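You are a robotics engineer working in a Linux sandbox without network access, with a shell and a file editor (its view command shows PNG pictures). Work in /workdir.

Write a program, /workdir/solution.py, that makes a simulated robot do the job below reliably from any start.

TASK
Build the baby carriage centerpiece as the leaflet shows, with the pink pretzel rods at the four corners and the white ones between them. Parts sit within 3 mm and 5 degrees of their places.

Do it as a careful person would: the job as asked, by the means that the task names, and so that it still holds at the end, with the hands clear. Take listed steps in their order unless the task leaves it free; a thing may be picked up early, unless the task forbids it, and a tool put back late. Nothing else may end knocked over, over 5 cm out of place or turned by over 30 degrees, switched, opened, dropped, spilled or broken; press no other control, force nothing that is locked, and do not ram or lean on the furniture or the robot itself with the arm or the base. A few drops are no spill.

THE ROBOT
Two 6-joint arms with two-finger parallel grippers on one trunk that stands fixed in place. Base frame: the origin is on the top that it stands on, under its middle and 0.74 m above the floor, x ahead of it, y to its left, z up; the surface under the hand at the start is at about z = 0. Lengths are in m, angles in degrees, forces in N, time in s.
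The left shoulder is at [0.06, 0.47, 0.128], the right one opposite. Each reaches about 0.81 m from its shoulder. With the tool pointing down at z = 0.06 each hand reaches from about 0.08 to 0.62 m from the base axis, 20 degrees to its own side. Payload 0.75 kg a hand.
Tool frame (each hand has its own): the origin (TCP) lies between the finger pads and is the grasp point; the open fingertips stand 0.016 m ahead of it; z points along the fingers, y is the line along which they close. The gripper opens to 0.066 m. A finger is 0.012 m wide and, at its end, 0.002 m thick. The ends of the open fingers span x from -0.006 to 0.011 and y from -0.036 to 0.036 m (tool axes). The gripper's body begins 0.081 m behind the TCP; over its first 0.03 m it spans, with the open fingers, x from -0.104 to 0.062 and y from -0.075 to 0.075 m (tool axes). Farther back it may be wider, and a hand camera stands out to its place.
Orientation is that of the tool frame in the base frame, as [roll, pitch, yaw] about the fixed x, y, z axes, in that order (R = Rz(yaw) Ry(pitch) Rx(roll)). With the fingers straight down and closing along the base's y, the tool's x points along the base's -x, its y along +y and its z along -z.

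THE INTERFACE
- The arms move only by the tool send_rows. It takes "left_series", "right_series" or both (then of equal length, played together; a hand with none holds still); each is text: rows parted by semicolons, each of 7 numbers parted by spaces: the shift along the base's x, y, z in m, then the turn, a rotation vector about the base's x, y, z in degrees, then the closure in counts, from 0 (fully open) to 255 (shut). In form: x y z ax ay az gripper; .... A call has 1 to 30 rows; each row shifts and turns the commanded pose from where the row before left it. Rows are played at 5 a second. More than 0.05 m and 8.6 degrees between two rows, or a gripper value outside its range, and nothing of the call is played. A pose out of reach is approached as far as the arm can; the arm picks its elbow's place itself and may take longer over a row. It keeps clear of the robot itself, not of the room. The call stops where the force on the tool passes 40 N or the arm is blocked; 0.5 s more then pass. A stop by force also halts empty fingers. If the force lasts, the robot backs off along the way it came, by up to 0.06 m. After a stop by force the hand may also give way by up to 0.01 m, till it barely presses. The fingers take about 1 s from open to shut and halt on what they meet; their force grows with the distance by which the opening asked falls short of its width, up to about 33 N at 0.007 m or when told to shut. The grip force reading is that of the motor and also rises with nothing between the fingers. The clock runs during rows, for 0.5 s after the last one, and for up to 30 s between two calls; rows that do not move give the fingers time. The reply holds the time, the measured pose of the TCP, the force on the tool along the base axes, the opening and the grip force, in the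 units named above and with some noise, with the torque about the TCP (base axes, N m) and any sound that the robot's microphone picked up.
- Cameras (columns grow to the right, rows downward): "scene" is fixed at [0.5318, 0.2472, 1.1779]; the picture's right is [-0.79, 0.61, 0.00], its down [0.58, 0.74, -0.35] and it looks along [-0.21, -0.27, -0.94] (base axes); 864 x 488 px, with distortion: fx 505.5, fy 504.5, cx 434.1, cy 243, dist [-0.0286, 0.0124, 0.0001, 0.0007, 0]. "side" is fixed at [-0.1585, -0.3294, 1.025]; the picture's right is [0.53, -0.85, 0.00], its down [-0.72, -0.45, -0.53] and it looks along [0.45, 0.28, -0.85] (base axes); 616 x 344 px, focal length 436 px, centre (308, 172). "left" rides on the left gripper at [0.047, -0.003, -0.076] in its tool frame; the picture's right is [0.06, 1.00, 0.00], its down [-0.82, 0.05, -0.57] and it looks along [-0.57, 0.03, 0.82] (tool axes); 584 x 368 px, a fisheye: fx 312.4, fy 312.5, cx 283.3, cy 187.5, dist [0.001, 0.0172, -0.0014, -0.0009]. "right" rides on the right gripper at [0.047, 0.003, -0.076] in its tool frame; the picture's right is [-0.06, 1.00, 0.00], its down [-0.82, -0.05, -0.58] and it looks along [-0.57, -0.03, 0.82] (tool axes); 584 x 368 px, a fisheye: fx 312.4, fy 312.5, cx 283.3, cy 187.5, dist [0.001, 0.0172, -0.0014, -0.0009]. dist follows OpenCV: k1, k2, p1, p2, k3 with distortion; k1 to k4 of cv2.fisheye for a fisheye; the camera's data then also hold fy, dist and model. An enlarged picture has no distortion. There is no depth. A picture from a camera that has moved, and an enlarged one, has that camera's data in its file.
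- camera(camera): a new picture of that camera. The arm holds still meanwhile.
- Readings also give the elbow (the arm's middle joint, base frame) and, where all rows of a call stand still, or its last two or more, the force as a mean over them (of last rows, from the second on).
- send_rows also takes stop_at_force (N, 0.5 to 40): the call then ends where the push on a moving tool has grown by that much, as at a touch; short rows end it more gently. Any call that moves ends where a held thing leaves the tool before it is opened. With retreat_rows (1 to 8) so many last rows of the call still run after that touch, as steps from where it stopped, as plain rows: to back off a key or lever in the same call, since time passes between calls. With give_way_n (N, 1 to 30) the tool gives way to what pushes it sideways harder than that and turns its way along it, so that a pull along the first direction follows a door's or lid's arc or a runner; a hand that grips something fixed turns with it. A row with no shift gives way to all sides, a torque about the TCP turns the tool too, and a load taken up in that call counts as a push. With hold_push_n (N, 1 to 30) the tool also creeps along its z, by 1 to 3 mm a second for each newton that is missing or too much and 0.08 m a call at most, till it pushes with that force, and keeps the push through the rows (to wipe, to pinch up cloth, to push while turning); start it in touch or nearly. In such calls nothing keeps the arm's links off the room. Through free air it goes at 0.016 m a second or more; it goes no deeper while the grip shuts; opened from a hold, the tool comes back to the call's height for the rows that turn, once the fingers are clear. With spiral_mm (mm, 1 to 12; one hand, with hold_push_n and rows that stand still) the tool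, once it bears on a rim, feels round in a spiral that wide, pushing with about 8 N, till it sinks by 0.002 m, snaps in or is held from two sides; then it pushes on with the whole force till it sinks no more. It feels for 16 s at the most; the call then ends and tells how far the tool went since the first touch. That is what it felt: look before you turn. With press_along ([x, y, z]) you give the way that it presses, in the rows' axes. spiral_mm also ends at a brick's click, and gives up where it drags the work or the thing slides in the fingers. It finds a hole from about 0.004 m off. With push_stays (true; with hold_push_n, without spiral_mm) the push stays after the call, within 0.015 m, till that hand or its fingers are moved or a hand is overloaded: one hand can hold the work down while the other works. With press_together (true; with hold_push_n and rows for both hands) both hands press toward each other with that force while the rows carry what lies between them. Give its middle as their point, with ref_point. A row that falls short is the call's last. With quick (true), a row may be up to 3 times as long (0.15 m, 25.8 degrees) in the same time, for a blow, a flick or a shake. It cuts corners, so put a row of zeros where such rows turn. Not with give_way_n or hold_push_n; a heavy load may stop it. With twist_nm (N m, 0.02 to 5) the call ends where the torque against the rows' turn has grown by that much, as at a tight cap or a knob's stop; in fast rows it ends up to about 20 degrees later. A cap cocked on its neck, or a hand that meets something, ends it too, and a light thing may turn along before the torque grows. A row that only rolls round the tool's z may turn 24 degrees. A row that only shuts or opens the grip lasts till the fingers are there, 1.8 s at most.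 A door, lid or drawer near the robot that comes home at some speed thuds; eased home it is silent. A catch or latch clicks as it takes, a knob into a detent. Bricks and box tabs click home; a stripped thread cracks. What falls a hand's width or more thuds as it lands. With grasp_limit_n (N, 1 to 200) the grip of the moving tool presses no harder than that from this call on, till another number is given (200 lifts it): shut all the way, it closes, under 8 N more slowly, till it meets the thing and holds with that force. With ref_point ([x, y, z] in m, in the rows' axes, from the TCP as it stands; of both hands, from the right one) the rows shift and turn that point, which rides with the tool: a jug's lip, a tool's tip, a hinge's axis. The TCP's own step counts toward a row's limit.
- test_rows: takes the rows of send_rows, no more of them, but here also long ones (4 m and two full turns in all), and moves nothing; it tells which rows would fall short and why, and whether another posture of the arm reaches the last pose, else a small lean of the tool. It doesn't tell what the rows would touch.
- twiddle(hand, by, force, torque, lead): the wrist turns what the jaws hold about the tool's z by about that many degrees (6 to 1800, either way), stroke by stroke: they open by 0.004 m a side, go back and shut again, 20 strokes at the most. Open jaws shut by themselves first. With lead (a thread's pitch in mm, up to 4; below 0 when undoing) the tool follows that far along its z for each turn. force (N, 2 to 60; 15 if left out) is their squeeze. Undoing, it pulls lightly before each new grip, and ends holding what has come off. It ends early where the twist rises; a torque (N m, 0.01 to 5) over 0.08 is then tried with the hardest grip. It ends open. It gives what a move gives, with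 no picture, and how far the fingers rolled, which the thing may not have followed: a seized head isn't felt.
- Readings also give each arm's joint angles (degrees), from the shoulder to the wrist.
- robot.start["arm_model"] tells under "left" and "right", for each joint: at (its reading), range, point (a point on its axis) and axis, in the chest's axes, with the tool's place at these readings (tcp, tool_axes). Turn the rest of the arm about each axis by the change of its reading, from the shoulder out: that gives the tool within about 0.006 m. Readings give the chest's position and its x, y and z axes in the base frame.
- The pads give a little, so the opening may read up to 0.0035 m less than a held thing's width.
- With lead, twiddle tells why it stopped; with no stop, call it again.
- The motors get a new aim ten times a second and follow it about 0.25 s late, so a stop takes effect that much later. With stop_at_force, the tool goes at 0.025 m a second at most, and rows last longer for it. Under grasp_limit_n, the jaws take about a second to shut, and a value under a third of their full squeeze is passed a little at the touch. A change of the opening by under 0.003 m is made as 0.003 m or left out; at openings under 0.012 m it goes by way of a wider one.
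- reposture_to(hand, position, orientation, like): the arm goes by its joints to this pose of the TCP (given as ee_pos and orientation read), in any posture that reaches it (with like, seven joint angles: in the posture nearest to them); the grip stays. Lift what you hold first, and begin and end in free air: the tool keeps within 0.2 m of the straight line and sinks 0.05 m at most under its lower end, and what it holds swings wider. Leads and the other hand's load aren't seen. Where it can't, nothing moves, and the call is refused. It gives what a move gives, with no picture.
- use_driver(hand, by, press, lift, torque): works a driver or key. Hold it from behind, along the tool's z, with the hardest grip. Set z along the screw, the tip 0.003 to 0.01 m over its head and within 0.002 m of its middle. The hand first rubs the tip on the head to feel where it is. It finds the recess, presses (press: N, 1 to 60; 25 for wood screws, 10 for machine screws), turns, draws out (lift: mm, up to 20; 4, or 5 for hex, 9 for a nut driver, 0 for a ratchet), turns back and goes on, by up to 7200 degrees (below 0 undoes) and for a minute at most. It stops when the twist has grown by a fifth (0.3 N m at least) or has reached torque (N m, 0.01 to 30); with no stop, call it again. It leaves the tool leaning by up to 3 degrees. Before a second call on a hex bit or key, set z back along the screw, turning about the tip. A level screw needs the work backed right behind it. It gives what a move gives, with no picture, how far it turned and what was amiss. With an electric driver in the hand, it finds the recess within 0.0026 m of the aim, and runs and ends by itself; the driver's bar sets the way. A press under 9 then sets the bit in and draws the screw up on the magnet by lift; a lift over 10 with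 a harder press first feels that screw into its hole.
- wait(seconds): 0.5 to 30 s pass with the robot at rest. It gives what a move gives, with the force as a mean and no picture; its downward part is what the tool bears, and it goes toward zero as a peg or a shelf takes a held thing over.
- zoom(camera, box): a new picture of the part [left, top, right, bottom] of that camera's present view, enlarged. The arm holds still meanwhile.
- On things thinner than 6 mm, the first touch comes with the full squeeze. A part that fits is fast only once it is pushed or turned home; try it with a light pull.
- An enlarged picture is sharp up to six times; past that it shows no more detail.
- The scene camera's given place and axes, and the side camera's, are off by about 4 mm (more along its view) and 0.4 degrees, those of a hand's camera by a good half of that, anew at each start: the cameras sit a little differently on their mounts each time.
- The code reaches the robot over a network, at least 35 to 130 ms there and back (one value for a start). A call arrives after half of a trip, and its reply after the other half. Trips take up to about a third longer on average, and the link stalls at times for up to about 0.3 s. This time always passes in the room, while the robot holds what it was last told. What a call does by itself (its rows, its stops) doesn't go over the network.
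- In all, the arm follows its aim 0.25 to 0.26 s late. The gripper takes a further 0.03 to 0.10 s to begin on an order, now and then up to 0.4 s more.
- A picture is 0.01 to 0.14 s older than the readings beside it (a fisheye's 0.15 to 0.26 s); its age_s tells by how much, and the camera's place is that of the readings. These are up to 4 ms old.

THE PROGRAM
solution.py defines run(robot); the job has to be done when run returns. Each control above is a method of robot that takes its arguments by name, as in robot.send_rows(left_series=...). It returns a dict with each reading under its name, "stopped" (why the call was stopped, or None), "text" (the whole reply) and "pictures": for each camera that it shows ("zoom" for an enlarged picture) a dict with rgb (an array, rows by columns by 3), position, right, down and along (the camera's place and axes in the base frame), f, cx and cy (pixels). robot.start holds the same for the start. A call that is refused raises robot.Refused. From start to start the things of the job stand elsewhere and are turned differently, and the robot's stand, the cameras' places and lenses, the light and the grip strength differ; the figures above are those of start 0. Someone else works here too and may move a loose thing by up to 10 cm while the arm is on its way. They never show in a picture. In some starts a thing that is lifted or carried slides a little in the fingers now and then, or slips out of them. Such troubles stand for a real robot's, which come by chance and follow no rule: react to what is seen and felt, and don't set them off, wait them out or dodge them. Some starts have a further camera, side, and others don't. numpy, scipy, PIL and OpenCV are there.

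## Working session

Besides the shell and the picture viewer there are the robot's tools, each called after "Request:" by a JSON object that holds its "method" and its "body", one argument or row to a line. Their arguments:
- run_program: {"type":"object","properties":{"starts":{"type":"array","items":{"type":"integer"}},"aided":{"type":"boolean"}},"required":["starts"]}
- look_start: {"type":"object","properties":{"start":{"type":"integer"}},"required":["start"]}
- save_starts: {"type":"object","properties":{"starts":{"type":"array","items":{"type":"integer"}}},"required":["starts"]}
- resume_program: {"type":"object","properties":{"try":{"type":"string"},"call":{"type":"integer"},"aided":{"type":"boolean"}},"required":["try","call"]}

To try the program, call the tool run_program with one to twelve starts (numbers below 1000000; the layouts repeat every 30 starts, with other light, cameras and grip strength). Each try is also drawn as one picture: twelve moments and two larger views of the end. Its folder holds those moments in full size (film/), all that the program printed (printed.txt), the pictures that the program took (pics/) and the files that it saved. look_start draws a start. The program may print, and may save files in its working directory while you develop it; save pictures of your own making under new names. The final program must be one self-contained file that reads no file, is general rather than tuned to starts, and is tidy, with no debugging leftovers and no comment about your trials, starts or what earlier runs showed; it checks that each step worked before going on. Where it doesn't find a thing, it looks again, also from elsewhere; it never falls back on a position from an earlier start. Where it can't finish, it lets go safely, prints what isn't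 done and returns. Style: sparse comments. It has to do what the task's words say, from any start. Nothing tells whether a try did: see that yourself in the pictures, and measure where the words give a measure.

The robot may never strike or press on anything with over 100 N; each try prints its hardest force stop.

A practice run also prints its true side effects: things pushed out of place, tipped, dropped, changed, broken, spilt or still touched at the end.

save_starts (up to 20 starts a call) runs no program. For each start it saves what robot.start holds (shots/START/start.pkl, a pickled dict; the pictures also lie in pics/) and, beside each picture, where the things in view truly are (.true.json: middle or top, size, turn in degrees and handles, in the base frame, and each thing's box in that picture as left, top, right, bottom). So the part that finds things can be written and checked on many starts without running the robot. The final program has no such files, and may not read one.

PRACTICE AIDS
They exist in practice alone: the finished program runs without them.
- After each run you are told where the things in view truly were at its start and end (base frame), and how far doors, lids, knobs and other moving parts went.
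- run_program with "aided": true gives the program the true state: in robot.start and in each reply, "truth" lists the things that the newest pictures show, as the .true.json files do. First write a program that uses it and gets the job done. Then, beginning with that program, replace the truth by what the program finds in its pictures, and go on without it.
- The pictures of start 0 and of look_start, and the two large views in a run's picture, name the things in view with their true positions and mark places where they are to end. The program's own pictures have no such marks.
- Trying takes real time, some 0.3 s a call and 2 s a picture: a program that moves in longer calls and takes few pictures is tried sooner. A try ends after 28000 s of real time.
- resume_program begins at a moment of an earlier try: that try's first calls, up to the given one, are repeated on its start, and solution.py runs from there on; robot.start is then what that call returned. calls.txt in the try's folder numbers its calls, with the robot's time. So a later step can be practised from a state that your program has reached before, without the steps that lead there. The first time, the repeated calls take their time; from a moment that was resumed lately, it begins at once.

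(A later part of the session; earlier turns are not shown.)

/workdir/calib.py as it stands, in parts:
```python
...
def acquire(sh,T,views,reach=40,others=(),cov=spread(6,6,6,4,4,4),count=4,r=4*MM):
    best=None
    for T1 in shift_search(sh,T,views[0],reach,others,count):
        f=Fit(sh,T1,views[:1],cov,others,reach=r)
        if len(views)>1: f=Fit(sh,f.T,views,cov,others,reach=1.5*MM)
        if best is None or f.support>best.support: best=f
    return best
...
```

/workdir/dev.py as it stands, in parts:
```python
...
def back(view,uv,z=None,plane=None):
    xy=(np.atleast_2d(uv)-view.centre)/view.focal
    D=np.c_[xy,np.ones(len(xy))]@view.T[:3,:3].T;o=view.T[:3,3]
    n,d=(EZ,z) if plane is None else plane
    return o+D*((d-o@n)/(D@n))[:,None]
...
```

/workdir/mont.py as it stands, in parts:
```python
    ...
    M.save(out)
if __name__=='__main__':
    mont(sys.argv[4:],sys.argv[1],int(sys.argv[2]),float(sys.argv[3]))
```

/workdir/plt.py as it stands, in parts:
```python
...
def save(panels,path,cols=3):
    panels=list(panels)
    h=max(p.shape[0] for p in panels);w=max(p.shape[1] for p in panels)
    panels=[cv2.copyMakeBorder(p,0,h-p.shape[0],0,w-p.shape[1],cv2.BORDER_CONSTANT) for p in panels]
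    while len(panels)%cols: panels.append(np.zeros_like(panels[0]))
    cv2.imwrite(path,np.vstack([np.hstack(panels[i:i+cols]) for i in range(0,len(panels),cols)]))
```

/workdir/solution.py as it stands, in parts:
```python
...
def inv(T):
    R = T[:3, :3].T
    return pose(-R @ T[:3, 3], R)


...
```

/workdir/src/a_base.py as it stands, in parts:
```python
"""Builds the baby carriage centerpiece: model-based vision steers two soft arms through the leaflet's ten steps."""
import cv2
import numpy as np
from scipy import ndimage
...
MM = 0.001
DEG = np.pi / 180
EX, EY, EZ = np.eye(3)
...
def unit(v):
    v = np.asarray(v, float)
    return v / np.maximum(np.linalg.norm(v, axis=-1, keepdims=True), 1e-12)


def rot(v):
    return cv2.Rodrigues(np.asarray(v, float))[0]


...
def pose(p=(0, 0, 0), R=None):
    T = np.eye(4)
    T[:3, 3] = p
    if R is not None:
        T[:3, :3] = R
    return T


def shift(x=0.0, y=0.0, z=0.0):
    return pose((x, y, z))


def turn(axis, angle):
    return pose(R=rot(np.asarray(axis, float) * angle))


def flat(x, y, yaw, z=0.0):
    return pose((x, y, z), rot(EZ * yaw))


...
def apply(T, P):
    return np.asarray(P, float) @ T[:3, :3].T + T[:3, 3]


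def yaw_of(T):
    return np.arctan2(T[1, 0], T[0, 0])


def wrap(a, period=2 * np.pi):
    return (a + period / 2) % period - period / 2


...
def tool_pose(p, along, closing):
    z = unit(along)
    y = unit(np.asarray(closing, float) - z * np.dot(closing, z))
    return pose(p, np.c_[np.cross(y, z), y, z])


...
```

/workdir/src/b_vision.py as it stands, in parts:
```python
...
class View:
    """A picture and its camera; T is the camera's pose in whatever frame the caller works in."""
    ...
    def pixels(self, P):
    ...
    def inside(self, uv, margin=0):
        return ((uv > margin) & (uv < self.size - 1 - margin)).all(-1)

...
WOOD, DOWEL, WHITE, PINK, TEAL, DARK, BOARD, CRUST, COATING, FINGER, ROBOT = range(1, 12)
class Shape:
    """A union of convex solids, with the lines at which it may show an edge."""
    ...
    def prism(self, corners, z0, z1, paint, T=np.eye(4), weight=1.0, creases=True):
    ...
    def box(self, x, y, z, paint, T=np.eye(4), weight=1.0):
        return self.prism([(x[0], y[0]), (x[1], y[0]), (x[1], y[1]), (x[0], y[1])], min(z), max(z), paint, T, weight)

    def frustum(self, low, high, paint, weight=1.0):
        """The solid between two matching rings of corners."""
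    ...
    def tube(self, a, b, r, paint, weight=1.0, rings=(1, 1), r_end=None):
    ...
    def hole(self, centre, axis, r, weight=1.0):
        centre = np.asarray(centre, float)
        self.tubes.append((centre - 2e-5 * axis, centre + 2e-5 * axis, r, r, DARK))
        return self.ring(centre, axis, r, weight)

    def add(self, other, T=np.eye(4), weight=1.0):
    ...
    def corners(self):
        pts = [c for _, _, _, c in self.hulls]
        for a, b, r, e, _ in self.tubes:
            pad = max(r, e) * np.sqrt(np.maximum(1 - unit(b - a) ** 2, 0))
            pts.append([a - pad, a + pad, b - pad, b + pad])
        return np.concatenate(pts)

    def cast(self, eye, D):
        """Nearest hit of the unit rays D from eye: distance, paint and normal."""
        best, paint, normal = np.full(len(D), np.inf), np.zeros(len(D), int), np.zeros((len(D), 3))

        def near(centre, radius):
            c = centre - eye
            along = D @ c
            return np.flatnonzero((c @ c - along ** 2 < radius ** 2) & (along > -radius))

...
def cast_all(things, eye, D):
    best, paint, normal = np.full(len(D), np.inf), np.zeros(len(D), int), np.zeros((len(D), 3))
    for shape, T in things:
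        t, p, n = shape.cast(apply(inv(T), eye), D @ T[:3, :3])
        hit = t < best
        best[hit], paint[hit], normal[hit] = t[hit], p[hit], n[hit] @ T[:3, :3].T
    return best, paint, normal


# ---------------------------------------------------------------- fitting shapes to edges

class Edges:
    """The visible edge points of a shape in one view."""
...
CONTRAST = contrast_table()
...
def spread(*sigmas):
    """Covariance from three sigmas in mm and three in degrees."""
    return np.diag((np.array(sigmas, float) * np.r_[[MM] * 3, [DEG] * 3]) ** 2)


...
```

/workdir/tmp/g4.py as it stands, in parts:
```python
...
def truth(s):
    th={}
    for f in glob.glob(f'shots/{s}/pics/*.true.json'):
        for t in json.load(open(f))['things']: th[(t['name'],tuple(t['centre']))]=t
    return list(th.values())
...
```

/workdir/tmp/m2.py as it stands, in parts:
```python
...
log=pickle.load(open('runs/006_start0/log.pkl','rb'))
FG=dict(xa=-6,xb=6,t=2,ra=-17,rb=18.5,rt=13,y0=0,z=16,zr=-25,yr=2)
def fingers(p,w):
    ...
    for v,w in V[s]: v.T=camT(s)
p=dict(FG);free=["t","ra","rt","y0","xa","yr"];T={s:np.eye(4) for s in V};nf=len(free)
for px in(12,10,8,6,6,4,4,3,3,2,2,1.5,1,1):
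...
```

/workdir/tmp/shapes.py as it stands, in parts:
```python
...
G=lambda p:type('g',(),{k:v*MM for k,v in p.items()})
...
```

View /workdir/tmp/c.png

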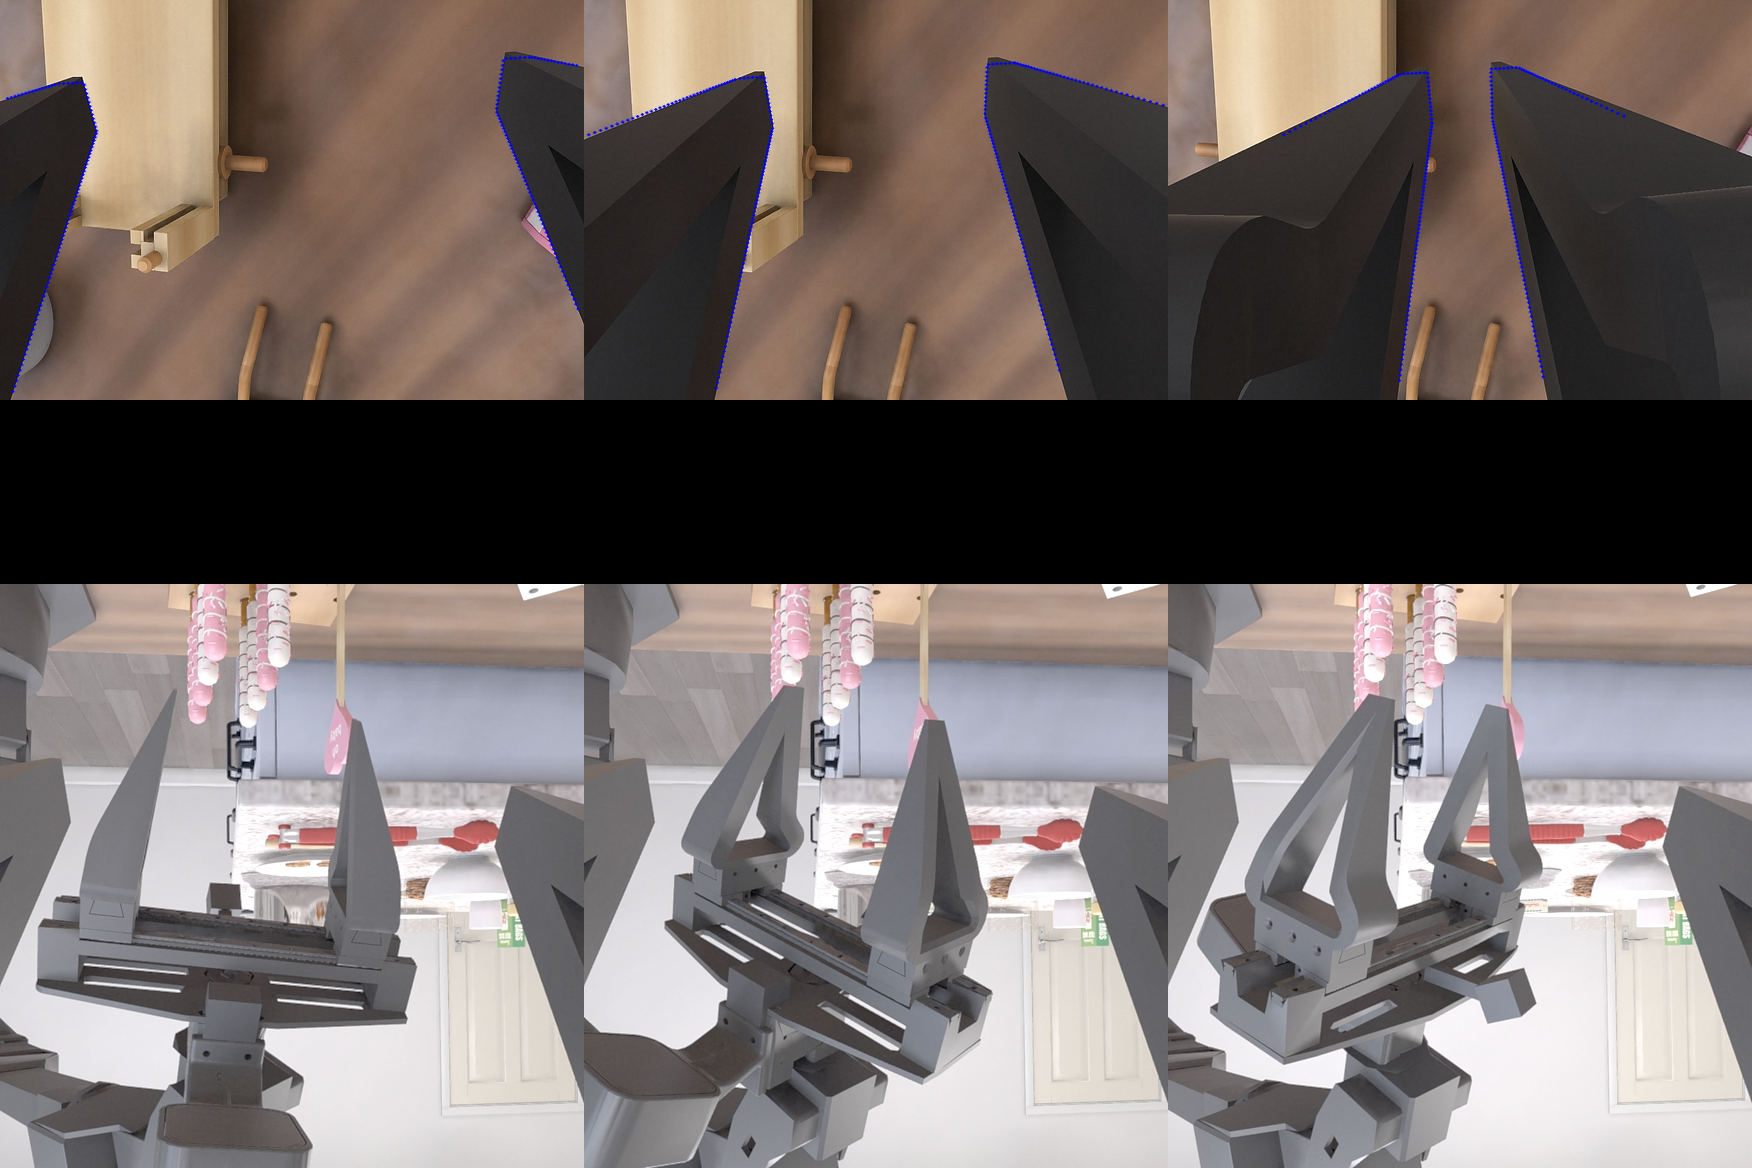

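```bash
cd /workdir && sed -i 's/free=\["t","ra","rt","y0","xa","yr"\]/free=["ra","rb","rt","y0","xa","yr"]/; s/t=2,ra=-17,rb=18.5,rt=13/t=1.4,ra=-17.5,rb=18.5,rt=11/; s/xa=-6,/xa=-4,/; s/yr=2)/yr=4)/' tmp/m2.py; rm -f tmp/a.png; ./py tmp/m2.py
```

```text
{'xa': np.float64(-3.99), 'xb': 6, 't': 1.4, 'ra': np.float64(-18.77), 'rb': np.float64(13.87), 'rt': np.float64(16.19), 'y0': np.float64(-0.09), 'z': 16, 'zr': -25, 'yr': np.float64(4.02)} 0.39271080590360546 3436
right [1.4 0.8 1.2] rpy [-0.09  0.02 -0.08]
left [6.9 -0.4 -2.4] rpy [0.02 0.03 0.13]
```

View /workdir/tmp/a.png

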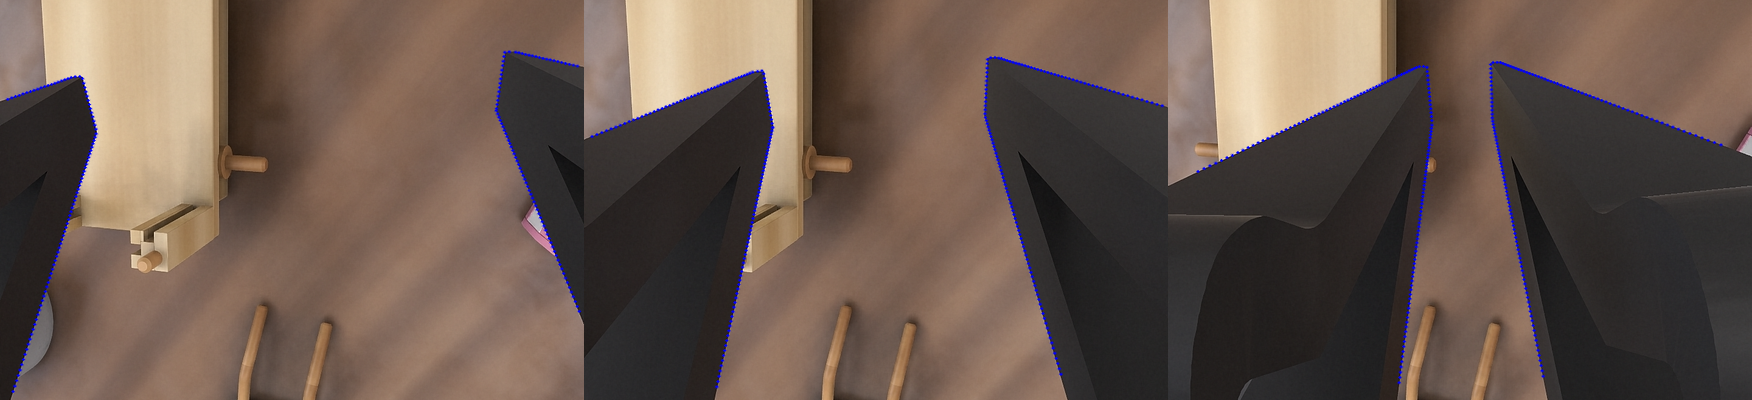

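```bash
cd /workdir && cat runs/005_start0/pics/225_zoom.json; echo; cat > tmp/m3.py <<'EOF'
exec(open('tmp/shapes.py').read())
v=pic('002_start0',1)
A,B=back(v,[(139/.9,153/.9),(316/.9,297/.9)],0);print(A*1000,B*1000,np.linalg.norm(A-B))
u=unit(A-B);print('top',back(v,[(410/.9,129/.9)],plane=(u,B@u))*1000, 'yaw',np.degrees(np.arctan2(u[1],u[0])))
v=pic('005_start0',250);print(v.T[:3,3])
P=back(v,[(46/.9,(973-525)/.9)],0);print(P*1000)
FG={'xa':-4,'xb':6,'t':1.4,'ra':-18.77,'rb':13.87,'rt':16.19,'y0':-0.09,'z':16,'zr':-25,'yr':4.02}
def fingers(p,w):
    g=G(p);s=Shape()
    for k in(1,-1):
        q=lambda xa,xb,t,z,y:np.array([(xa,k*(w/2+y),z),(xb,k*(w/2+y),z),(xb,k*(w/2+y+t),z),(xa,k*(w/2+y+t),z)])
        A,B=q(g.xa,g.xb,g.t,g.z,g.y0),q(g.ra,g.rb,g.rt,g.zr,g.yr)
        s.frustum(A,B,FINGER,0);s.lines+=[(A[0],A[1],1),(A[1],A[2],1),(A[0],B[0],1),(A[2],B[2],1)]
    return s
X=[];M=[]
for s in range(20):
    st=pickle.load(open(f'shots/{s}/start.pkl','rb'))
    for side in('left','right'):
        v=View(st['pictures'][side]);T=pose(st[side+'_ee_pos'],Rotation.from_euler('xyz',st[side+'_orientation'],degrees=True).as_matrix())
        v.T=inv(T)@v.T;sh=fingers(FG,st[side+'_gripper_width'])
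        f=acquire(sh,np.eye(4),[v],reach=24,cov=spread(4,4,4,.3,.3,.3));X.append(np.r_[f.T[:3,3]*1000,f.support]);M.append(np.r_[v.T[:3,3]*1000,v.f,st[side+'_gripper_width']*1000])
X=np.array(X);print(np.mean(X,0),np.std(X,0),X.min(0),X.max(0));print(np.std(np.abs(M),0))
EOF
./py tmp/m3.py
```

```text
{"position": [0.2756, -0.3477, 0.3063], "right": [0.0614, 0.9981, 0.0071], "down": [0.5909, -0.0421, 0.8057], "along": [0.8044, -0.0452, -0.5924], "f": 648.7, "cx": 267.6, "cy": 569.9, "age_s": 0.23}
[574.93 296.59   0.  ] [ 472.98 -114.42    0.  ] 0.42346924192984453
top [[ 617.32 -150.22  261.8 ]] yaw 76.0690751352349
[ 0.29 -0.25  0.31]
[[ 617.39 -140.75    0.  ]]
[ 2.86  0.1  -0.48  0.86] [2.32 1.19 2.24 0.12] [-2.13 -2.76 -4.87  0.47] [9.32 3.05 3.94 0.98]
[0.41 0.35 0.43 0.   0.06]
```

```bash
cd /workdir
cat > src/c_parts.py <<'EOF'


# ---------------------------------------------------------------- the parts

def mm(*values):
    return np.array(values, float) * MM


SIDES = (1, -1)
QUADRANTS = [(a, b) for a in SIDES for b in SIDES]
UPRIGHT = turn(EX, np.pi / 2)
PAD = mm(3, 0, 8)
OPEN = 0.0659


class Kind:
    """What is known of a kind of thing: looks, collision boxes (mm), grasps, symmetries and poses at rest."""

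    def __init__(self, name, shape, boxes, grasps=(), turns=(), rests=(np.eye(4),), spin=None):
        self.name, self.shape, self.grasps, self.rests, self.spin = name, shape, list(grasps), rests, spin
        self.turns = [np.eye(4), *turns]
        self.boxes = np.sort(np.array(boxes, float).reshape(-1, 3, 2), 2) * MM
        grids = [np.meshgrid(*[np.linspace(a, b, int((b - a) / 0.02) + 2) for a, b in box]) for box in self.boxes]
        self.points = np.concatenate([np.stack(g, -1).reshape(-1, 3) for g in grids])
        self.middle = (self.points.min(0) + self.points.max(0)) / 2


class Grasp:
    """A tool pose in a part's frame, the width that the fingers meet and how much it is disliked."""

    def __init__(self, T, width, cost):
        self.T, self.width, self.cost = T, width, cost


def pinches(point, closing, along, width, tilts, cost=0.0, best=0, depth=8):
    """Grasps that close along one axis, the tool leaning about it; the tips go depth mm beyond the point."""
    return [Grasp(tool_pose(mm(*point), rot(np.multiply(closing, t * DEG)) @ along, np.multiply(closing, s))
                  @ pose(-mm(3.5, 0, 16 - depth)), width * MM, cost + ((abs(t) - best) / 45) ** 2)
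            for t in tilts for s in SIDES]


def leanings(*angles):
    return sorted({s * a for a in angles for s in SIDES})


def around(axis, step):
    return [turn(axis, a * DEG) for a in range(step, 360, step)]


def peg(shape, foot, tip, r, chamfer):
    foot, tip = mm(*foot), mm(*tip)
    neck = tip - unit(tip - foot) * chamfer * MM
    shape.tube(foot, neck, r * MM, DOWEL).tube(neck, tip, r * MM, DOWEL, rings=(0, 1), r_end=(r - chamfer) * MM)


def slotted_block(shape, x, low, top):
    shape.box(mm(x - 11, x + 11), mm(-9, 9), mm(low, top), DOWEL)
    shape.box(mm(x - 4.5, x + 4.5), mm(-2.5, 2.5), mm(top - 0.1, top + 0.02), DARK)


def chassis_kind():
    s = Shape().box(mm(-95, 95), mm(-48, 48), mm(37, 45), WOOD).box(mm(-82, 82), mm(-40, 40), mm(0, 37), WOOD)
    boxes, grasps = [(-95, 95, -48, 48, 37, 45), (-82, 82, -40, 40, 0, 37)], []
    post = mm((77, 30), (83.5, 30), (83.5, 35), (88.5, 35), (88.5, 30), (95, 30), (95, 48), (77, 48), (77, 41.5),
              (82, 41.5), (82, 36.5), (77, 36.5))
    for a, b in QUADRANTS:
        for x0, x1, y0, y1 in mm((77, 95, 41.5, 48), (82, 95, 36.5, 41.5), (77, 95, 35, 36.5), (77, 83.5, 30, 35),
                                 (88.5, 95, 30, 35)):
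            s.box((a * x0, a * x1), (b * y0, b * y1), mm(45, 100), WOOD, weight=0)
        for u, v in zip(post * (a, b), np.roll(post * (a, b), -1, 0)):
            s.lines += [(np.r_[u, 0.1], np.r_[v, 0.1], 1), (np.r_[u, 0.045], np.r_[u, 0.1], 1)]
        peg(s, (a * 89, b * 42, 100), (a * 89, b * 42, 112), 3.5, 1.3)
        s.tube(mm(a * 56, b * 40, 30), mm(a * 56, b * 50, 30), 0.009, DOWEL)
        peg(s, (a * 56, b * 50, 30), (a * 56, b * 72, 30), 4, 1.1)
        boxes += [(a * 77, a * 95, b * 30, b * 48, 45, 100), (a * 85.5, a * 92.5, b * 38.5, b * 45.5, 100, 112),
                  (a * 52, a * 60, b * 40, b * 72, 26, 34)]
        for closing in (EX, EY):
            grasps += pinches((a * 86, b * 39, 88), closing, -EZ, 18, leanings(0, 20, 40))
    return Kind('chassis', s, boxes, grasps, around(EZ, 180))


ROD_HOLES = [(x, y) for x in (-18, 20, 58) for y in (-34, 0, 34) if (x, y) != (20, 0)]


def deck_kind():
    s = Shape().box(mm(-100, 100), mm(-52, 52), mm(0, 26), WHITE)
    for a, b in QUADRANTS:
        s.hole(mm(a * 89, b * 42, 26), EZ, 0.004)
    for b in SIDES:
        s.hole(mm(89, b * 20, 26), EZ, 0.00375)
    for x, y in ROD_HOLES:
        s.hole(mm(x, y, 26), EZ, 0.0065)
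    for x in (-80, -52):
        peg(s, (x, 0, 26), (x, 0, 37.5), 4, 1.2)
    slotted_block(s, 20, 26, 52)
    grasps = (pinches((20, 0, 41), EX, -EZ, 22, leanings(0, 15, 30, 45))
              + pinches((20, 0, 41), EY, -EZ, 18, leanings(0, 15, 30, 45), cost=0.6))
    return Kind('deck', s, [(-100, 100, -52, 52, 0, 26), (9, 31, -9, 9, 26, 52), (-84, -48, -4, 4, 26, 38)], grasps)


def panel_kind(name, half):
    s = Shape().box(mm(-half, half), mm(-2.1, 2.1), mm(0, 54), PINK)
    grasps = pinches((0, 0, 44), EY, -EZ, 4, leanings(0, 15, 30, 45))
    return Kind(name, s, [(-half, half, -2, 2, 0, 54)], grasps, around(EZ, 180),
                [shift(z=0.002) @ UPRIGHT])


def wheel_kind():
    s = Shape().tube(mm(0, -6.05, 0), mm(0, 6.05, 0), 0.0273, TEAL)
    for b in SIDES:
        s.tube(mm(0, b * 5, 0), mm(0, b * 6.07, 0), 0.0221, COATING, rings=(0, 1))
        s.tube(mm(0, b * 5, 0), mm(0, b * 6.1, 0), 0.01, DOWEL, rings=(0, 1))
        s.hole(mm(0, b * 6.1, 0), EY, 0.0057, 0.7)
    spins = [np.eye(4)] + around(EY, 30)
    grasps = [g for S in spins for g in pinches((0, 0, 0), S[:3, 0], -S[:3, 2], 55, leanings(35, 45, 55), best=42, depth=7)]
    return Kind('wheel', s, [(-27.5, 27.5, -6, 6, -15, 15), (-15, 15, -6, 6, -27.5, 27.5), (-23, 23, -6, 6, -23, 23)],
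                grasps, spins[1:] + [turn(EZ, np.pi) @ S for S in spins], [shift(z=0.006) @ UPRIGHT], EY)


def hood_kind():
    s = Shape()

    def arc(r, a):
        return np.c_[0.028 - r * np.sin(a), 0.004 + r * np.cos(a)]

    for y in (mm(-29, -25), mm(25, 29)):
        side = np.r_[mm((-28, 0), (28, 0)), arc(0.056, np.linspace(0, np.pi / 2, 11))]
        s.prism(side, *y, PINK, UPRIGHT, creases=False)
        s.lines += [(mm(28, v, 0), mm(28, v, 60), 1) for v in y / MM]
    a = np.linspace(0, np.pi / 2, 6)
    for i in range(5):
        s.prism(np.r_[arc(0.0555, a[i:i + 2]), arc(0.0525, a[i:i + 2][::-1])], -0.025, 0.025, PINK if i % 2 else WHITE, UPRIGHT)
    s.box(mm(-28, 28), mm(-25, 25), mm(0, 4), PINK)
    grasps = pinches((7, 0, 28), EY, -EZ, 58, leanings(0, 15, 30, 45))
    return Kind('hood', s, [(-30, 30, -29, 29, 0, 35), (-18, 30, -29, 29, 35, 60)], grasps)


GRIP = (23, 0, 70.5)


def handle_kind():
    s = Shape().tube(mm(*GRIP) - mm(0, 27, 0), mm(*GRIP) + mm(0, 27, 0), 0.0075, TEAL)
    for y in (-20, 20):
        s.tube(mm(0, y, 0), mm(0, y, 1), 0.0023, DOWEL, rings=(1, 0), r_end=0.0033)
        s.tube(mm(0, y, 1), mm(0, y, 44), 0.0033, DOWEL, rings=(0, 0))
        s.tube(mm(0, y, 44), mm(GRIP[0], y, GRIP[2]), 0.0033, DOWEL, rings=(0, 0))
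    grasps = pinches(GRIP, EY, -EZ, 54, leanings(0, 15, 28, 40, 52, 68), depth=4)
    rests = [shift(z=0.003) @ turn(EY, 68 * DEG), shift(z=0.003) @ turn(EY, -90 * DEG)]
    return Kind('handle', s, [(-4, 4, -24, 24, 0, 46), (0, 22, -24, 24, 44, 66), (15, 31, -27, 27, 63, 78)], grasps, rests=rests)


def rod_kind(name, paint):
    r, top = 0.0076, 0.1224
    s = Shape().tube(mm(0, 0, 0), mm(0, 0, 40), 0.006, CRUST, rings=(1, 0))
    s.tube(mm(0, 0, 40), (0, 0, top), r, COATING, rings=(1, 0))
    a = np.linspace(0, 1.45, 5)
    for u, v in zip(a, a[1:]):
        s.tube((0, 0, top + r * np.sin(u)), (0, 0, top + r * np.sin(v)), r * np.cos(u), paint, rings=(0, 0.5), r_end=r * np.cos(v))
    grasps = [g for a in np.arange(0, 180, 15) * DEG
              for g in pinches((0, 0, 108), (np.cos(a), np.sin(a), 0), -EZ, 15, leanings(0, 15, 30, 45), best=10)]
    return Kind(name, s, [(-7.5, 7.5, -7.5, 7.5, 0, 130)], grasps, around(EZ, 15),
                [shift(z=0.0072) @ turn(EY, np.pi / 2)], EZ)


def sign_kind():
    s = Shape().box(mm(-4, 4), mm(-2, 2), mm(0, 125), WOOD)
    t = np.linspace(0, np.pi, 21)
    half = np.c_[16 * np.sin(t) ** 3, 13 * np.cos(t) - 5 * np.cos(2 * t) - 2 * np.cos(3 * t) - np.cos(4 * t)]
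    half = half * 0.0018125 + (0, 0.1484)
    for a in SIDES:
        rim = half * (a, 1)
        for piece in (rim[2:15], np.r_[rim[[2, 14, 16]], [(0, rim[16, 1]), (0, rim[2, 1])]], rim[[16, 18, 2]]):
            piece = piece[ConvexHull(piece).vertices]
            s.prism(piece, -0.0035, 0.0035, PINK, UPRIGHT, weight=0)
        s.lines += [((u[0], y, u[1]), (v[0], y, v[1]), 1) for u, v in zip(rim[2:18], rim[3:]) for y in (-0.0035, 0.0035)]
    grasps = pinches((0, 0, 149), EY, -EZ, 7, leanings(0, 15, 30, 45, 60))
    return Kind('sign', s, [(-4, 4, -2, 2, 0, 125), (-29, 29, -3.5, 3.5, 125, 170)], grasps, around(EZ, 180),
                [shift(z=0.002) @ turn(EX, 89.3 * DEG)])


def rod_rack_kind():
    s = Shape().box(mm(-56, 116), mm(-122.5, 29.5), mm(0, 26), BOARD)
    slotted_block(s, 0, 26, 52)
    for y in (22, -18):
        s.hole(mm(70.5, y, 26), EZ, 0.00375)
    return Kind('rod rack', s, [(-56, 116, -122.5, 29.5, 0, 26), (-11, 11, -9, 9, 26, 52)])


def leaflet_kind():
    s = Shape().prism(mm((0, 0), (148, 0), (148, 257)), -0.21, 0.21, WHITE, UPRIGHT)
    return Kind('leaflet', s, [(x, 152, -212, 212, 0, (x + 20) * 1.74) for x in range(-2, 130, 16)])


CHASSIS, DECK, WHEEL, HOOD, HANDLE, SIGN = chassis_kind(), deck_kind(), wheel_kind(), hood_kind(), handle_kind(), sign_kind()
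LONG_PANEL, END_PANEL = panel_kind('long panel', 81.5), panel_kind('end panel', 34.5)
WHITE_ROD, PINK_ROD = rod_kind('white rod', WHITE), rod_kind('pink rod', PINK)
ROD_RACK, LEAFLET = rod_rack_kind(), leaflet_kind()
PANEL_RACK = Kind('panel rack', Shape().box(mm(-100, 100), mm(-193, 50.5), mm(0, 19.5), BOARD), [(-100, 100, -193, 51, 0, 20)])

STOCK = {
    PANEL_RACK: [(LONG_PANEL, pose(mm(0, y, 8))) for y in (-26, 26)] + [(END_PANEL, pose(mm(x, -78, 8))) for x in (-50, 50)]
    + [(WHEEL, pose(mm(x, y, 35.3))) for y in (-173, -128) for x in (-45, 45)],
    ROD_RACK: [(SIGN, pose(mm(0, 0, 28)))] + [(WHITE_ROD, pose(mm(x, y, 8))) for y in (-54.5, -98.5) for x in (-30, 10, 50, 90)],
}


# ---------------------------------------------------------------- the robot's body

def finger_ring(b, width, z, pad=0.0):
    s = (0.0155 - z) / 0.041
    x0, x1, y0, y1 = mm(-1.1, 8.9, -0.1, 1.3) + s * mm(-14.8, 7.9, 4.1, 18.9) + pad * np.array([-1, 1, -0.3, 1])
    return np.array([(x, b * (width / 2 + y), z + pad) for x, y in ((x0, y0), (x1, y0), (x1, y1), (x0, y1))])


def finger_outline(width):
    s = Shape()
    for b in SIDES:
        tip, root = finger_ring(b, width, 0.0155), finger_ring(b, width, -0.0255)
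        s.frustum(tip, root, FINGER, 0)
        s.lines += [(tip[0], tip[1], 1), (tip[1], tip[2], 1), (tip[0], root[0], 1), (tip[2], root[2], 1)]
    return s


def hand_mask(width):
    """The gripper as something that hides the view."""
    s = Shape()
    for b in SIDES:
        middle = finger_ring(b, width, -0.0255, 0.0008)
        y0, y1 = b * (width / 2 + 0.007), b * (width / 2 + 0.034)
        s.frustum(finger_ring(b, width, 0.0155, 0.0008), middle, ROBOT, 0)
        s.frustum(middle, np.array([(-0.03, y0, -0.062), (0.031, y0, -0.062), (0.031, y1, -0.062), (-0.03, y1, -0.062)]), ROBOT, 0)
        s.box(mm(-24, 24), (y0, y1), mm(-85, -62), ROBOT, weight=0)
    s.box(mm(-42, 27), mm(-77, 77), mm(-132, -80), ROBOT, weight=0)
    s.box(mm(-106, -40), mm(-23, 23), mm(-150, -78), ROBOT, weight=0)
    s.box(mm(25, 64), mm(-14, 14), mm(-125, -84), ROBOT, weight=0)
    return s.tube(mm(0, 0, -225), mm(0, 0, -130), 0.042, ROBOT, weight=0)


BODY = mm(*[(x, y, -104, 27) for x in (-17, 4) for y in (-54, -27, 0, 27, 54)], (50, 0, -80, 17), (42, 0, -104, 22),
          (-55, 0, -122, 28), (-78, 0, -103, 31), (-72, 0, -130, 28), (0, 0, -145, 42), (0, 0, -175, 42), (0, 0, -205, 45))


def hand_balls(width):
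    """Balls (x, y, z, radius) that cover the fingers, and after them the gripper's body."""
    balls = []
    for z, x0, x1, y, r, n in mm((14, 0, 8, 1.2, 1.5, 3), (9, -1.5, 8, 2.6, 2.3, 3), (2, -3, 8.5, 4.6, 3.6, 3),
                                 (-7, -4.5, 8.5, 7, 5.3, 3), (-18, -6.5, 8.5, 10, 7.5, 3), (-32, -10, 11, 14, 10, 3),
                                 (-48, -15, 17, 18, 13, 3), (-65, -15, 17, 20, 14, 3)):
        balls += [(x, b * (width / 2 + y), z, r) for x in np.linspace(x0, x1, round(n / MM)) for b in SIDES]
    return np.r_[balls, BODY]
EOF
python3 - <<'EOF'
s=open('/workdir/src/c_parts.py').read()
s=s.replace("""    for z, x0, x1, y, r, n in mm((14, 0, 8, 1.2, 1.5, 3), (9, -1.5, 8, 2.6, 2.3, 3), (2, -3, 8.5, 4.6, 3.6, 3),
                                 (-7, -4.5, 8.5, 7, 5.3, 3), (-18, -6.5, 8.5, 10, 7.5, 3), (-32, -10, 11, 14, 10, 3),
                                 (-48, -15, 17, 18, 13, 3), (-65, -15, 17, 20, 14, 3)):
        balls += [(x, b * (width / 2 + y), z, r) for x in np.linspace(x0, x1, round(n / MM)) for b in SIDES]""",
"""    for z, x0, x1, y, r in mm((14, 0, 8, 1.2, 1.5), (9, -1.5, 8, 2.6, 2.3), (2, -3, 8.5, 4.6, 3.6), (-7, -4.5, 8.5, 7, 5.3),
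                              (-18, -6.5, 8.5, 10, 7.5), (-32, -10, 11, 14, 10), (-48, -15, 17, 18, 13), (-65, -15, 17, 20, 14)):
        balls += [(x, b * (width / 2 + y), z, r) for x in np.linspace(x0, x1, 3) for b in SIDES]""")
open('/workdir/src/c_parts.py','w').write(s)
s=open('/workdir/src/b_vision.py').read()
s=s.replace("""    for shape, T in things:
        t, p, n = shape.cast(apply(inv(T), eye), D @ T[:3, :3])
        hit = t < best
        best[hit], paint[hit], normal[hit] = t[hit], p[hit], n[hit] @ T[:3, :3].T
""","""    for shape, T in things:
        centre, radius = shape.bounds
        c = apply(T, centre) - eye
        rows = np.flatnonzero(c @ c - np.maximum(D @ c, 0) ** 2 < radius ** 2)
        if len(rows):
            t, p, n = shape.cast(apply(inv(T), eye), D[rows] @ T[:3, :3])
            hit = t < best[rows]
            best[rows[hit]], paint[rows[hit]], normal[rows[hit]] = t[hit], p[hit], n[hit] @ T[:3, :3].T
""")
s=s.replace("""    def cast(self, eye, D):""","""    @cached_property
    def bounds(self):
        c = self.corners()
        middle = (c.min(0) + c.max(0)) / 2
        return middle, np.linalg.norm(c.max(0) - middle)

    def cast(self, eye, D):""")
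open('/workdir/src/b_vision.py','w').write(s)
s=open('/workdir/src/a_base.py').read()
s=s.replace("import cv2\n","from functools import cached_property\n\nimport cv2\n")
open('/workdir/src/a_base.py','w').write(s)
EOF
cat > src/d_search.py <<'EOF'


# ---------------------------------------------------------------- searching a picture for things on the table

CELL = 0.0025
TINTS = {TEAL: (0, -1, 0), PINK: (0, 0.45, -0.8), WHITE: (0.6, 0, -0.4)}


class Template:
    """Edge and colour samples of a shape as seen from above."""

    def __init__(self, shape):
        centre, radius = shape.bounds
        self.centre, self.radius = np.r_[centre[:2], 0], np.linalg.norm((shape.corners() - centre)[:, :2], axis=1).max()
        eye = self.centre + (0.001, 0.002, 3.0)
        view = View(dict(rgb=np.zeros((1600, 1600, 3), np.uint8), position=eye, right=EX, down=-EY, along=-EZ, f=8000, cx=800, cy=800))
        e = Edges(shape, np.eye(4), view, step=8)
        rows = np.flatnonzero(np.abs(e.along[:, 2]) < 0.9)
        rows = rows[np.unique(np.linspace(0, len(rows) - 1, 110).astype(int))]
        self.edges = [(p - self.centre, np.arctan2(n[1], n[0]), tuple(CONTRAST[a, b]))
                      for p, n, a, b in zip(e.P[rows], e.across[rows], *e.paint[:, rows])]
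        spots = self.centre + np.c_[np.random.default_rng(0).uniform(-radius, radius, (6000, 2)), np.zeros(6000)]
        t, paint, _ = shape.cast(eye, unit(spots - eye))
        hits = eye + unit(spots - eye) * np.minimum(t, 9)[:, None] - self.centre
        self.spots = [(hits[i], p) for p in TINTS for i in np.flatnonzero(paint == p)[:min(24, (paint == p).sum() // 3)]]


class Ground:
    """A picture laid out on level planes over a patch of the table."""

    def __init__(self, view, low, high, margin=0.26):
        self.view, self.margin = view, int(margin / CELL)
        self.xs, self.ys = (np.arange(a - self.margin * CELL, b + self.margin * CELL, CELL) for a, b in zip(low, high))
        c = np.log(view.rgb.astype(np.float32) + 24) @ np.float32([[0.33, 1.6, 0.7], [0.34, -1.6, 0.7], [0.33, 0, -1.4]])
        self.colours = cv2.GaussianBlur(c, (0, 0), max(0.5, 0.4 * CELL * view.f / max(view.T[2, 3], 0.2)))
        self.planes, self.maps = {}, {}

    def plane(self, level):
        if level not in self.planes:
            X, Y = np.meshgrid(self.xs, self.ys, indexing='ij')
            uv = self.view.pixels(np.c_[X.ravel(), Y.ravel(), np.full(X.size, level * 0.008)]).reshape(X.shape + (2,))
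            c = cv2.remap(self.colours, uv.astype(np.float32), None, cv2.INTER_LINEAR, borderMode=cv2.BORDER_REPLICATE)
            seen = self.view.inside(uv, 1)
            gx, gy = (cv2.Sobel(c, -1, i, 1 - i, ksize=3, scale=1 / (8 * 0.03)) * seen[..., None] for i in (0, 1))
            self.planes[level] = (c - np.median(c[seen], 0) if seen.any() else c) * seen[..., None], gx, gy
        return self.planes[level]

    def edge_map(self, level, sector, contrast):
        key = level, sector if any(contrast) else sector % 12, contrast
        if key not in self.maps:
            _, gx, gy = self.plane(level)
            c, s = float(np.cos(sector * np.pi / 12)), float(np.sin(sector * np.pi / 12))
            across, along = gx * c + gy * s, gx * s - gy * c
            g = np.maximum(cv2.transform(across * across - 3 * along * along, np.ones((1, 3))), 0)
            if any(contrast):
                g *= cv2.transform(across, np.array([contrast], float)) > 0
            self.maps[key] = cv2.dilate((g / (g + 2) * 255).astype(np.uint8), np.ones((2, 2), np.uint8))
        return self.maps[key]

    def tint_map(self, level, paint):
        if (level, paint) not in self.maps:
            g = self.plane(level)[0] @ np.float32(TINTS[paint])
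            self.maps[level, paint] = (np.clip(g / 0.4, 0, 1) * 255).astype(np.uint8)
        return self.maps[level, paint]

    def search(self, template, count):
        """The best few poses on the table, each with a score from 0 to 1."""
        m, found = self.margin, []
        nx, ny = len(self.xs) - 2 * m, len(self.ys) - 2 * m
        steps = int(np.clip(template.radius / CELL * 3.2, 36, 150))
        scores = np.zeros((steps, nx, ny), np.uint16)
        for total, yaw in zip(scores, np.arange(steps) * 2 * np.pi / steps):
            R = rot(EZ * yaw)
            layers = [(p, self.edge_map(round(p[2] / 0.008), round((a + yaw) / np.pi * 12) % 24, c)) for p, a, c in template.edges]
            layers += [(p, self.tint_map(round(p[2] / 0.008), paint)) for p, paint in template.spots]
            for p, layer in layers:
                i, j = m + np.round(R[:2] @ p / CELL).astype(int)
                total += layer[i:i + nx, j:j + ny]
        for _ in range(count):
            k, i, j = np.unravel_index(scores.argmax(), scores.shape)
            T = flat(self.xs[i + m], self.ys[j + m], k * 2 * np.pi / steps) @ pose(-template.centre)
            found.append((scores[k, i, j] / (255 * len(layers)), T))
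            near = (k + np.arange(-(steps // 14), steps // 14 + 1)) % steps
            scores[near, max(i - 6, 0):i + 7, max(j - 6, 0):j + 7] = 0
        return found
EOF
cat > tmp/t_search.py <<'EOF'
from dev import *
import time
def truth(s):
    out={}
    for f in glob.glob(f'shots/{s}/pics/*.true.json'):
        for t in json.load(open(f))['things']: out[t['name'],tuple(t['centre'])]=t
    th=list(out.values());g=lambda n:[t for t in th if n in t['name']];R={}
    for n,k in(('chassis',CHASSIS),('deck',DECK),('hood',HOOD),('sign',ROD_RACK),('handle',HANDLE)):
        if g(n): t=g(n)[0];R[k]=flat(*t['centre'][:2],t['yaw']*DEG)
    l=g('long')
    if len(l)==2: R[PANEL_RACK]=flat(*np.mean([t['centre'][:2] for t in l],0),l[0]['yaw']*DEG)
    return R
def full(k,rest=0):
    s=Shape().add(k.shape,k.rests[rest])
    for p,T in STOCK.get(k,()): s.add(p.shape,T)
    return s
if __name__=='__main__':
  kinds=[CHASSIS,DECK,PANEL_RACK,ROD_RACK,HOOD,HANDLE,LEAFLET];TP={k:Template(full(k)) for k in kinds}
  print({k.name:(len(t.edges),len(t.spots)) for k,t in TP.items()})
  for s in range(int(sys.argv[1]),int(sys.argv[2])):
    st=pickle.load(open(f'shots/{s}/start.pkl','rb'));v=View(st['pictures']['scene']);tr=truth(s);g=Ground(v,(0,-.62),(.75,.55));t0=time.time();o=[]
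    for k in kinds:
        r=g.search(TP[k],6)
        if k not in tr: o.append(f'{k.name[:5]} ?{r[0][0]:.2f}/{r[1][0]:.2f} {r[0][1][0,3]:.2f},{r[0][1][1,3]:.2f},{yaw_of(r[0][1])/DEG:.0f}');continue
        c=full(k).bounds[0]*(k is HANDLE)
        ok=[np.linalg.norm((apply(T,c)-tr[k][:3,3])[:2])<.025 and abs(wrap(yaw_of(T)-yaw_of(tr[k]),np.pi if k is CHASSIS else 2*np.pi))<.25 for _,T in r]
        i=ok.index(True) if any(ok) else -1
        o.append(f'{k.name[:5]} #{i} {r[i][0]:.2f}/{max([x[0] for x,y in zip(r,ok) if not y]):.2f}')
    print(s,' | '.join(o),f'{time.time()-t0:.0f}s',flush=True)
EOF
(./py tmp/t_search.py 0 10 > tmp/o1.txt 2>&1 & ./py tmp/t_search.py 10 20 > tmp/o2.txt 2>&1; wait); cat tmp/o1.txt tmp/o2.txt
```

```text
{'chassis': (110, 0), 'deck': (110, 24), 'panel rack': (110, 48), 'rod rack': (110, 31), 'hood': (110, 48), 'handle': (110, 24), 'leaflet': (110, 24)}
0 chass #0 0.72/0.52 | deck #0 0.90/0.72 | panel #0 0.81/0.50 | rod r #0 0.71/0.57 | hood #0 0.79/0.58 | handl #0 0.84/0.62 | leafl ?0.81/0.69 0.52,0.09,-14 14s
1 chass #0 0.76/0.53 | deck #0 0.91/0.73 | panel #0 0.79/0.50 | rod r #0 0.72/0.56 | hood #0 0.82/0.58 | handl #0 0.70/0.61 | leafl ?0.77/0.56 0.55,0.06,12 11s
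2 chass #0 0.73/0.55 | deck #0 0.95/0.78 | panel #0 0.79/0.52 | rod r #0 0.78/0.52 | hood #0 0.54/0.54 | handl #-1 0.59/0.63 | leafl ?0.70/0.67 0.52,0.07,-17 10s
3 chass #0 0.75/0.55 | deck #0 0.83/0.66 | panel #0 0.78/0.53 | rod r #0 0.61/0.55 | hood #0 0.67/0.54 | handl #0 0.86/0.62 | leafl ?0.55/0.42 0.58,0.08,7 12s
4 chass #0 0.76/0.50 | deck #0 0.65/0.56 | panel #0 0.79/0.50 | rod r #0 0.79/0.51 | hood #0 0.83/0.61 | handl #0 0.92/0.63 | leafl ?0.60/0.49 0.53,0.13,-2 10s
5 chass #0 0.71/0.56 | deck #0 0.97/0.79 | panel #0 0.71/0.49 | rod r #0 0.81/0.53 | hood #-1 0.47/0.54 | handl #-1 0.61/0.67 | leafl ?0.81/0.65 0.55,-0.00,2 11s
6 chass #0 0.60/0.51 | deck #-1 0.44/0.47 | panel #0 0.56/0.42 | rod r #0 0.54/0.50 | hood #0 0.55/0.52 | handl #-1 0.59/0.64 | leafl ?0.63/0.49 0.55,0.08,0 10s
7 chass #0 0.84/0.54 | deck #0 0.94/0.75 | panel #0 0.85/0.53 | rod r #0 0.76/0.64 | hood #0 0.90/0.72 | handl #0 0.94/0.69 | leafl ?0.86/0.66 0.48,0.08,-2 9s
8 chass #0 0.75/0.56 | deck #0 0.81/0.65 | panel #0 0.82/0.54 | rod r #0 0.61/0.51 | hood #0 0.60/0.53 | handl #0 0.68/0.65 | leafl ?0.79/0.61 0.58,-0.12,12 10s
9 chass #0 0.81/0.53 | deck #0 0.83/0.64 | panel #0 0.81/0.58 | rod r #0 0.70/0.52 | hood #0 0.87/0.75 | handl #-1 0.58/0.62 | leafl ?0.56/0.55 0.59,-0.01,0 11s
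{'chassis': (110, 0), 'deck': (110, 24), 'panel rack': (110, 48), 'rod rack': (110, 31), 'hood': (110, 48), 'handle': (110, 24), 'leaflet': (110, 24)}
10 chass #0 0.73/0.53 | deck #0 0.82/0.66 | panel #0 0.76/0.54 | rod r #0 0.66/0.54 | hood #0 0.76/0.64 | handl #0 0.76/0.64 | leafl ?0.90/0.69 0.51,0.03,-7 11s
11 chass #0 0.70/0.50 | deck #-1 0.40/0.43 | panel #0 0.60/0.45 | rod r #0 0.80/0.51 | hood #0 0.79/0.66 | handl #0 0.74/0.65 | leafl ?0.50/0.49 0.50,-0.65,89 10s
12 chass #0 0.75/0.50 | deck #0 0.68/0.57 | panel #0 0.75/0.51 | rod r #0 0.75/0.57 | hood #0 0.83/0.66 | handl #0 0.83/0.61 | leafl ?0.88/0.67 0.60,-0.08,2 11s
13 chass #0 0.72/0.53 | deck #0 0.76/0.61 | panel #0 0.82/0.58 | rod r #0 0.66/0.60 | hood #0 0.77/0.59 | handl #-1 0.61/0.74 | leafl ?0.77/0.60 0.53,0.00,2 10s
14 chass #0 0.76/0.52 | deck #0 0.78/0.58 | panel #0 0.76/0.54 | rod r #0 0.66/0.53 | hood #0 0.64/0.59 | handl #0 0.89/0.66 | leafl ?0.91/0.70 0.56,0.08,5 10s
15 chass #0 0.73/0.52 | deck #0 0.94/0.78 | panel #0 0.80/0.54 | rod r #0 0.66/0.58 | hood #0 0.80/0.63 | handl #0 0.83/0.64 | leafl ?0.95/0.72 0.56,0.07,0 11s
16 chass #0 0.77/0.52 | deck #0 0.77/0.59 | panel #0 0.82/0.52 | rod r #0 0.69/0.52 | hood #0 0.82/0.57 | handl #0 0.94/0.63 | leafl ?0.89/0.67 0.47,0.06,0 10s
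17 chass #0 0.78/0.51 | deck #0 0.92/0.74 | panel #0 0.82/0.51 | rod r #0 0.76/0.52 | hood #0 0.86/0.71 | handl #0 0.91/0.64 | leafl ?0.59/0.47 0.56,0.07,10 11s
18 chass #0 0.77/0.50 | deck #0 0.45/0.44 | panel #0 0.77/0.49 | rod r #0 0.69/0.58 | hood #-1 0.49/0.51 | handl #0 0.91/0.62 | leafl ?0.79/0.57 0.56,0.02,-5 11s
19 chass #0 0.74/0.51 | deck #0 0.86/0.71 | panel #0 0.78/0.56 | rod r #0 0.67/0.60 | hood #0 0.79/0.59 | handl #0 0.92/0.67 | leafl ?0.61/0.55 0.55,-0.09,0 10s
```

```bash
cd /workdir && cat > tmp/m3.py <<'EOF'
exec(open('tmp/t_search.py').read().split("if __name__")[0])
ims=[]
for s in(2,5,6,9,11,18):
    st=pickle.load(open(f'shots/{s}/start.pkl','rb'));v=View(st['pictures']['scene']);tr=truth(s);im=v.rgb[:,:,::-1].copy()
    for k in(HANDLE,HOOD,DECK):
        if k in tr: cv2.circle(im,tuple(int(x) for x in v.pixels(tr[k][:3,3])[0]),22,(0,255,255),1)
    cv2.putText(im,f'{s} {v.T[:3,3]}',(5,20),0,.6,(0,255,0),2);ims.append(cv2.resize(im,(600,340)))
plt.save(ims,'tmp/a.png',3)
P=np.array([View(pickle.load(open(f'shots/{s}/start.pkl','rb'))['pictures']['scene']).T[:3,3] for s in range(20)]);print(P.min(0),P.max(0))
EOF
rm -f tmp/a.png; ./py tmp/m3.py
```

```text
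[-0.29 -0.41  1.12] [0.68 0.27 1.56]
```

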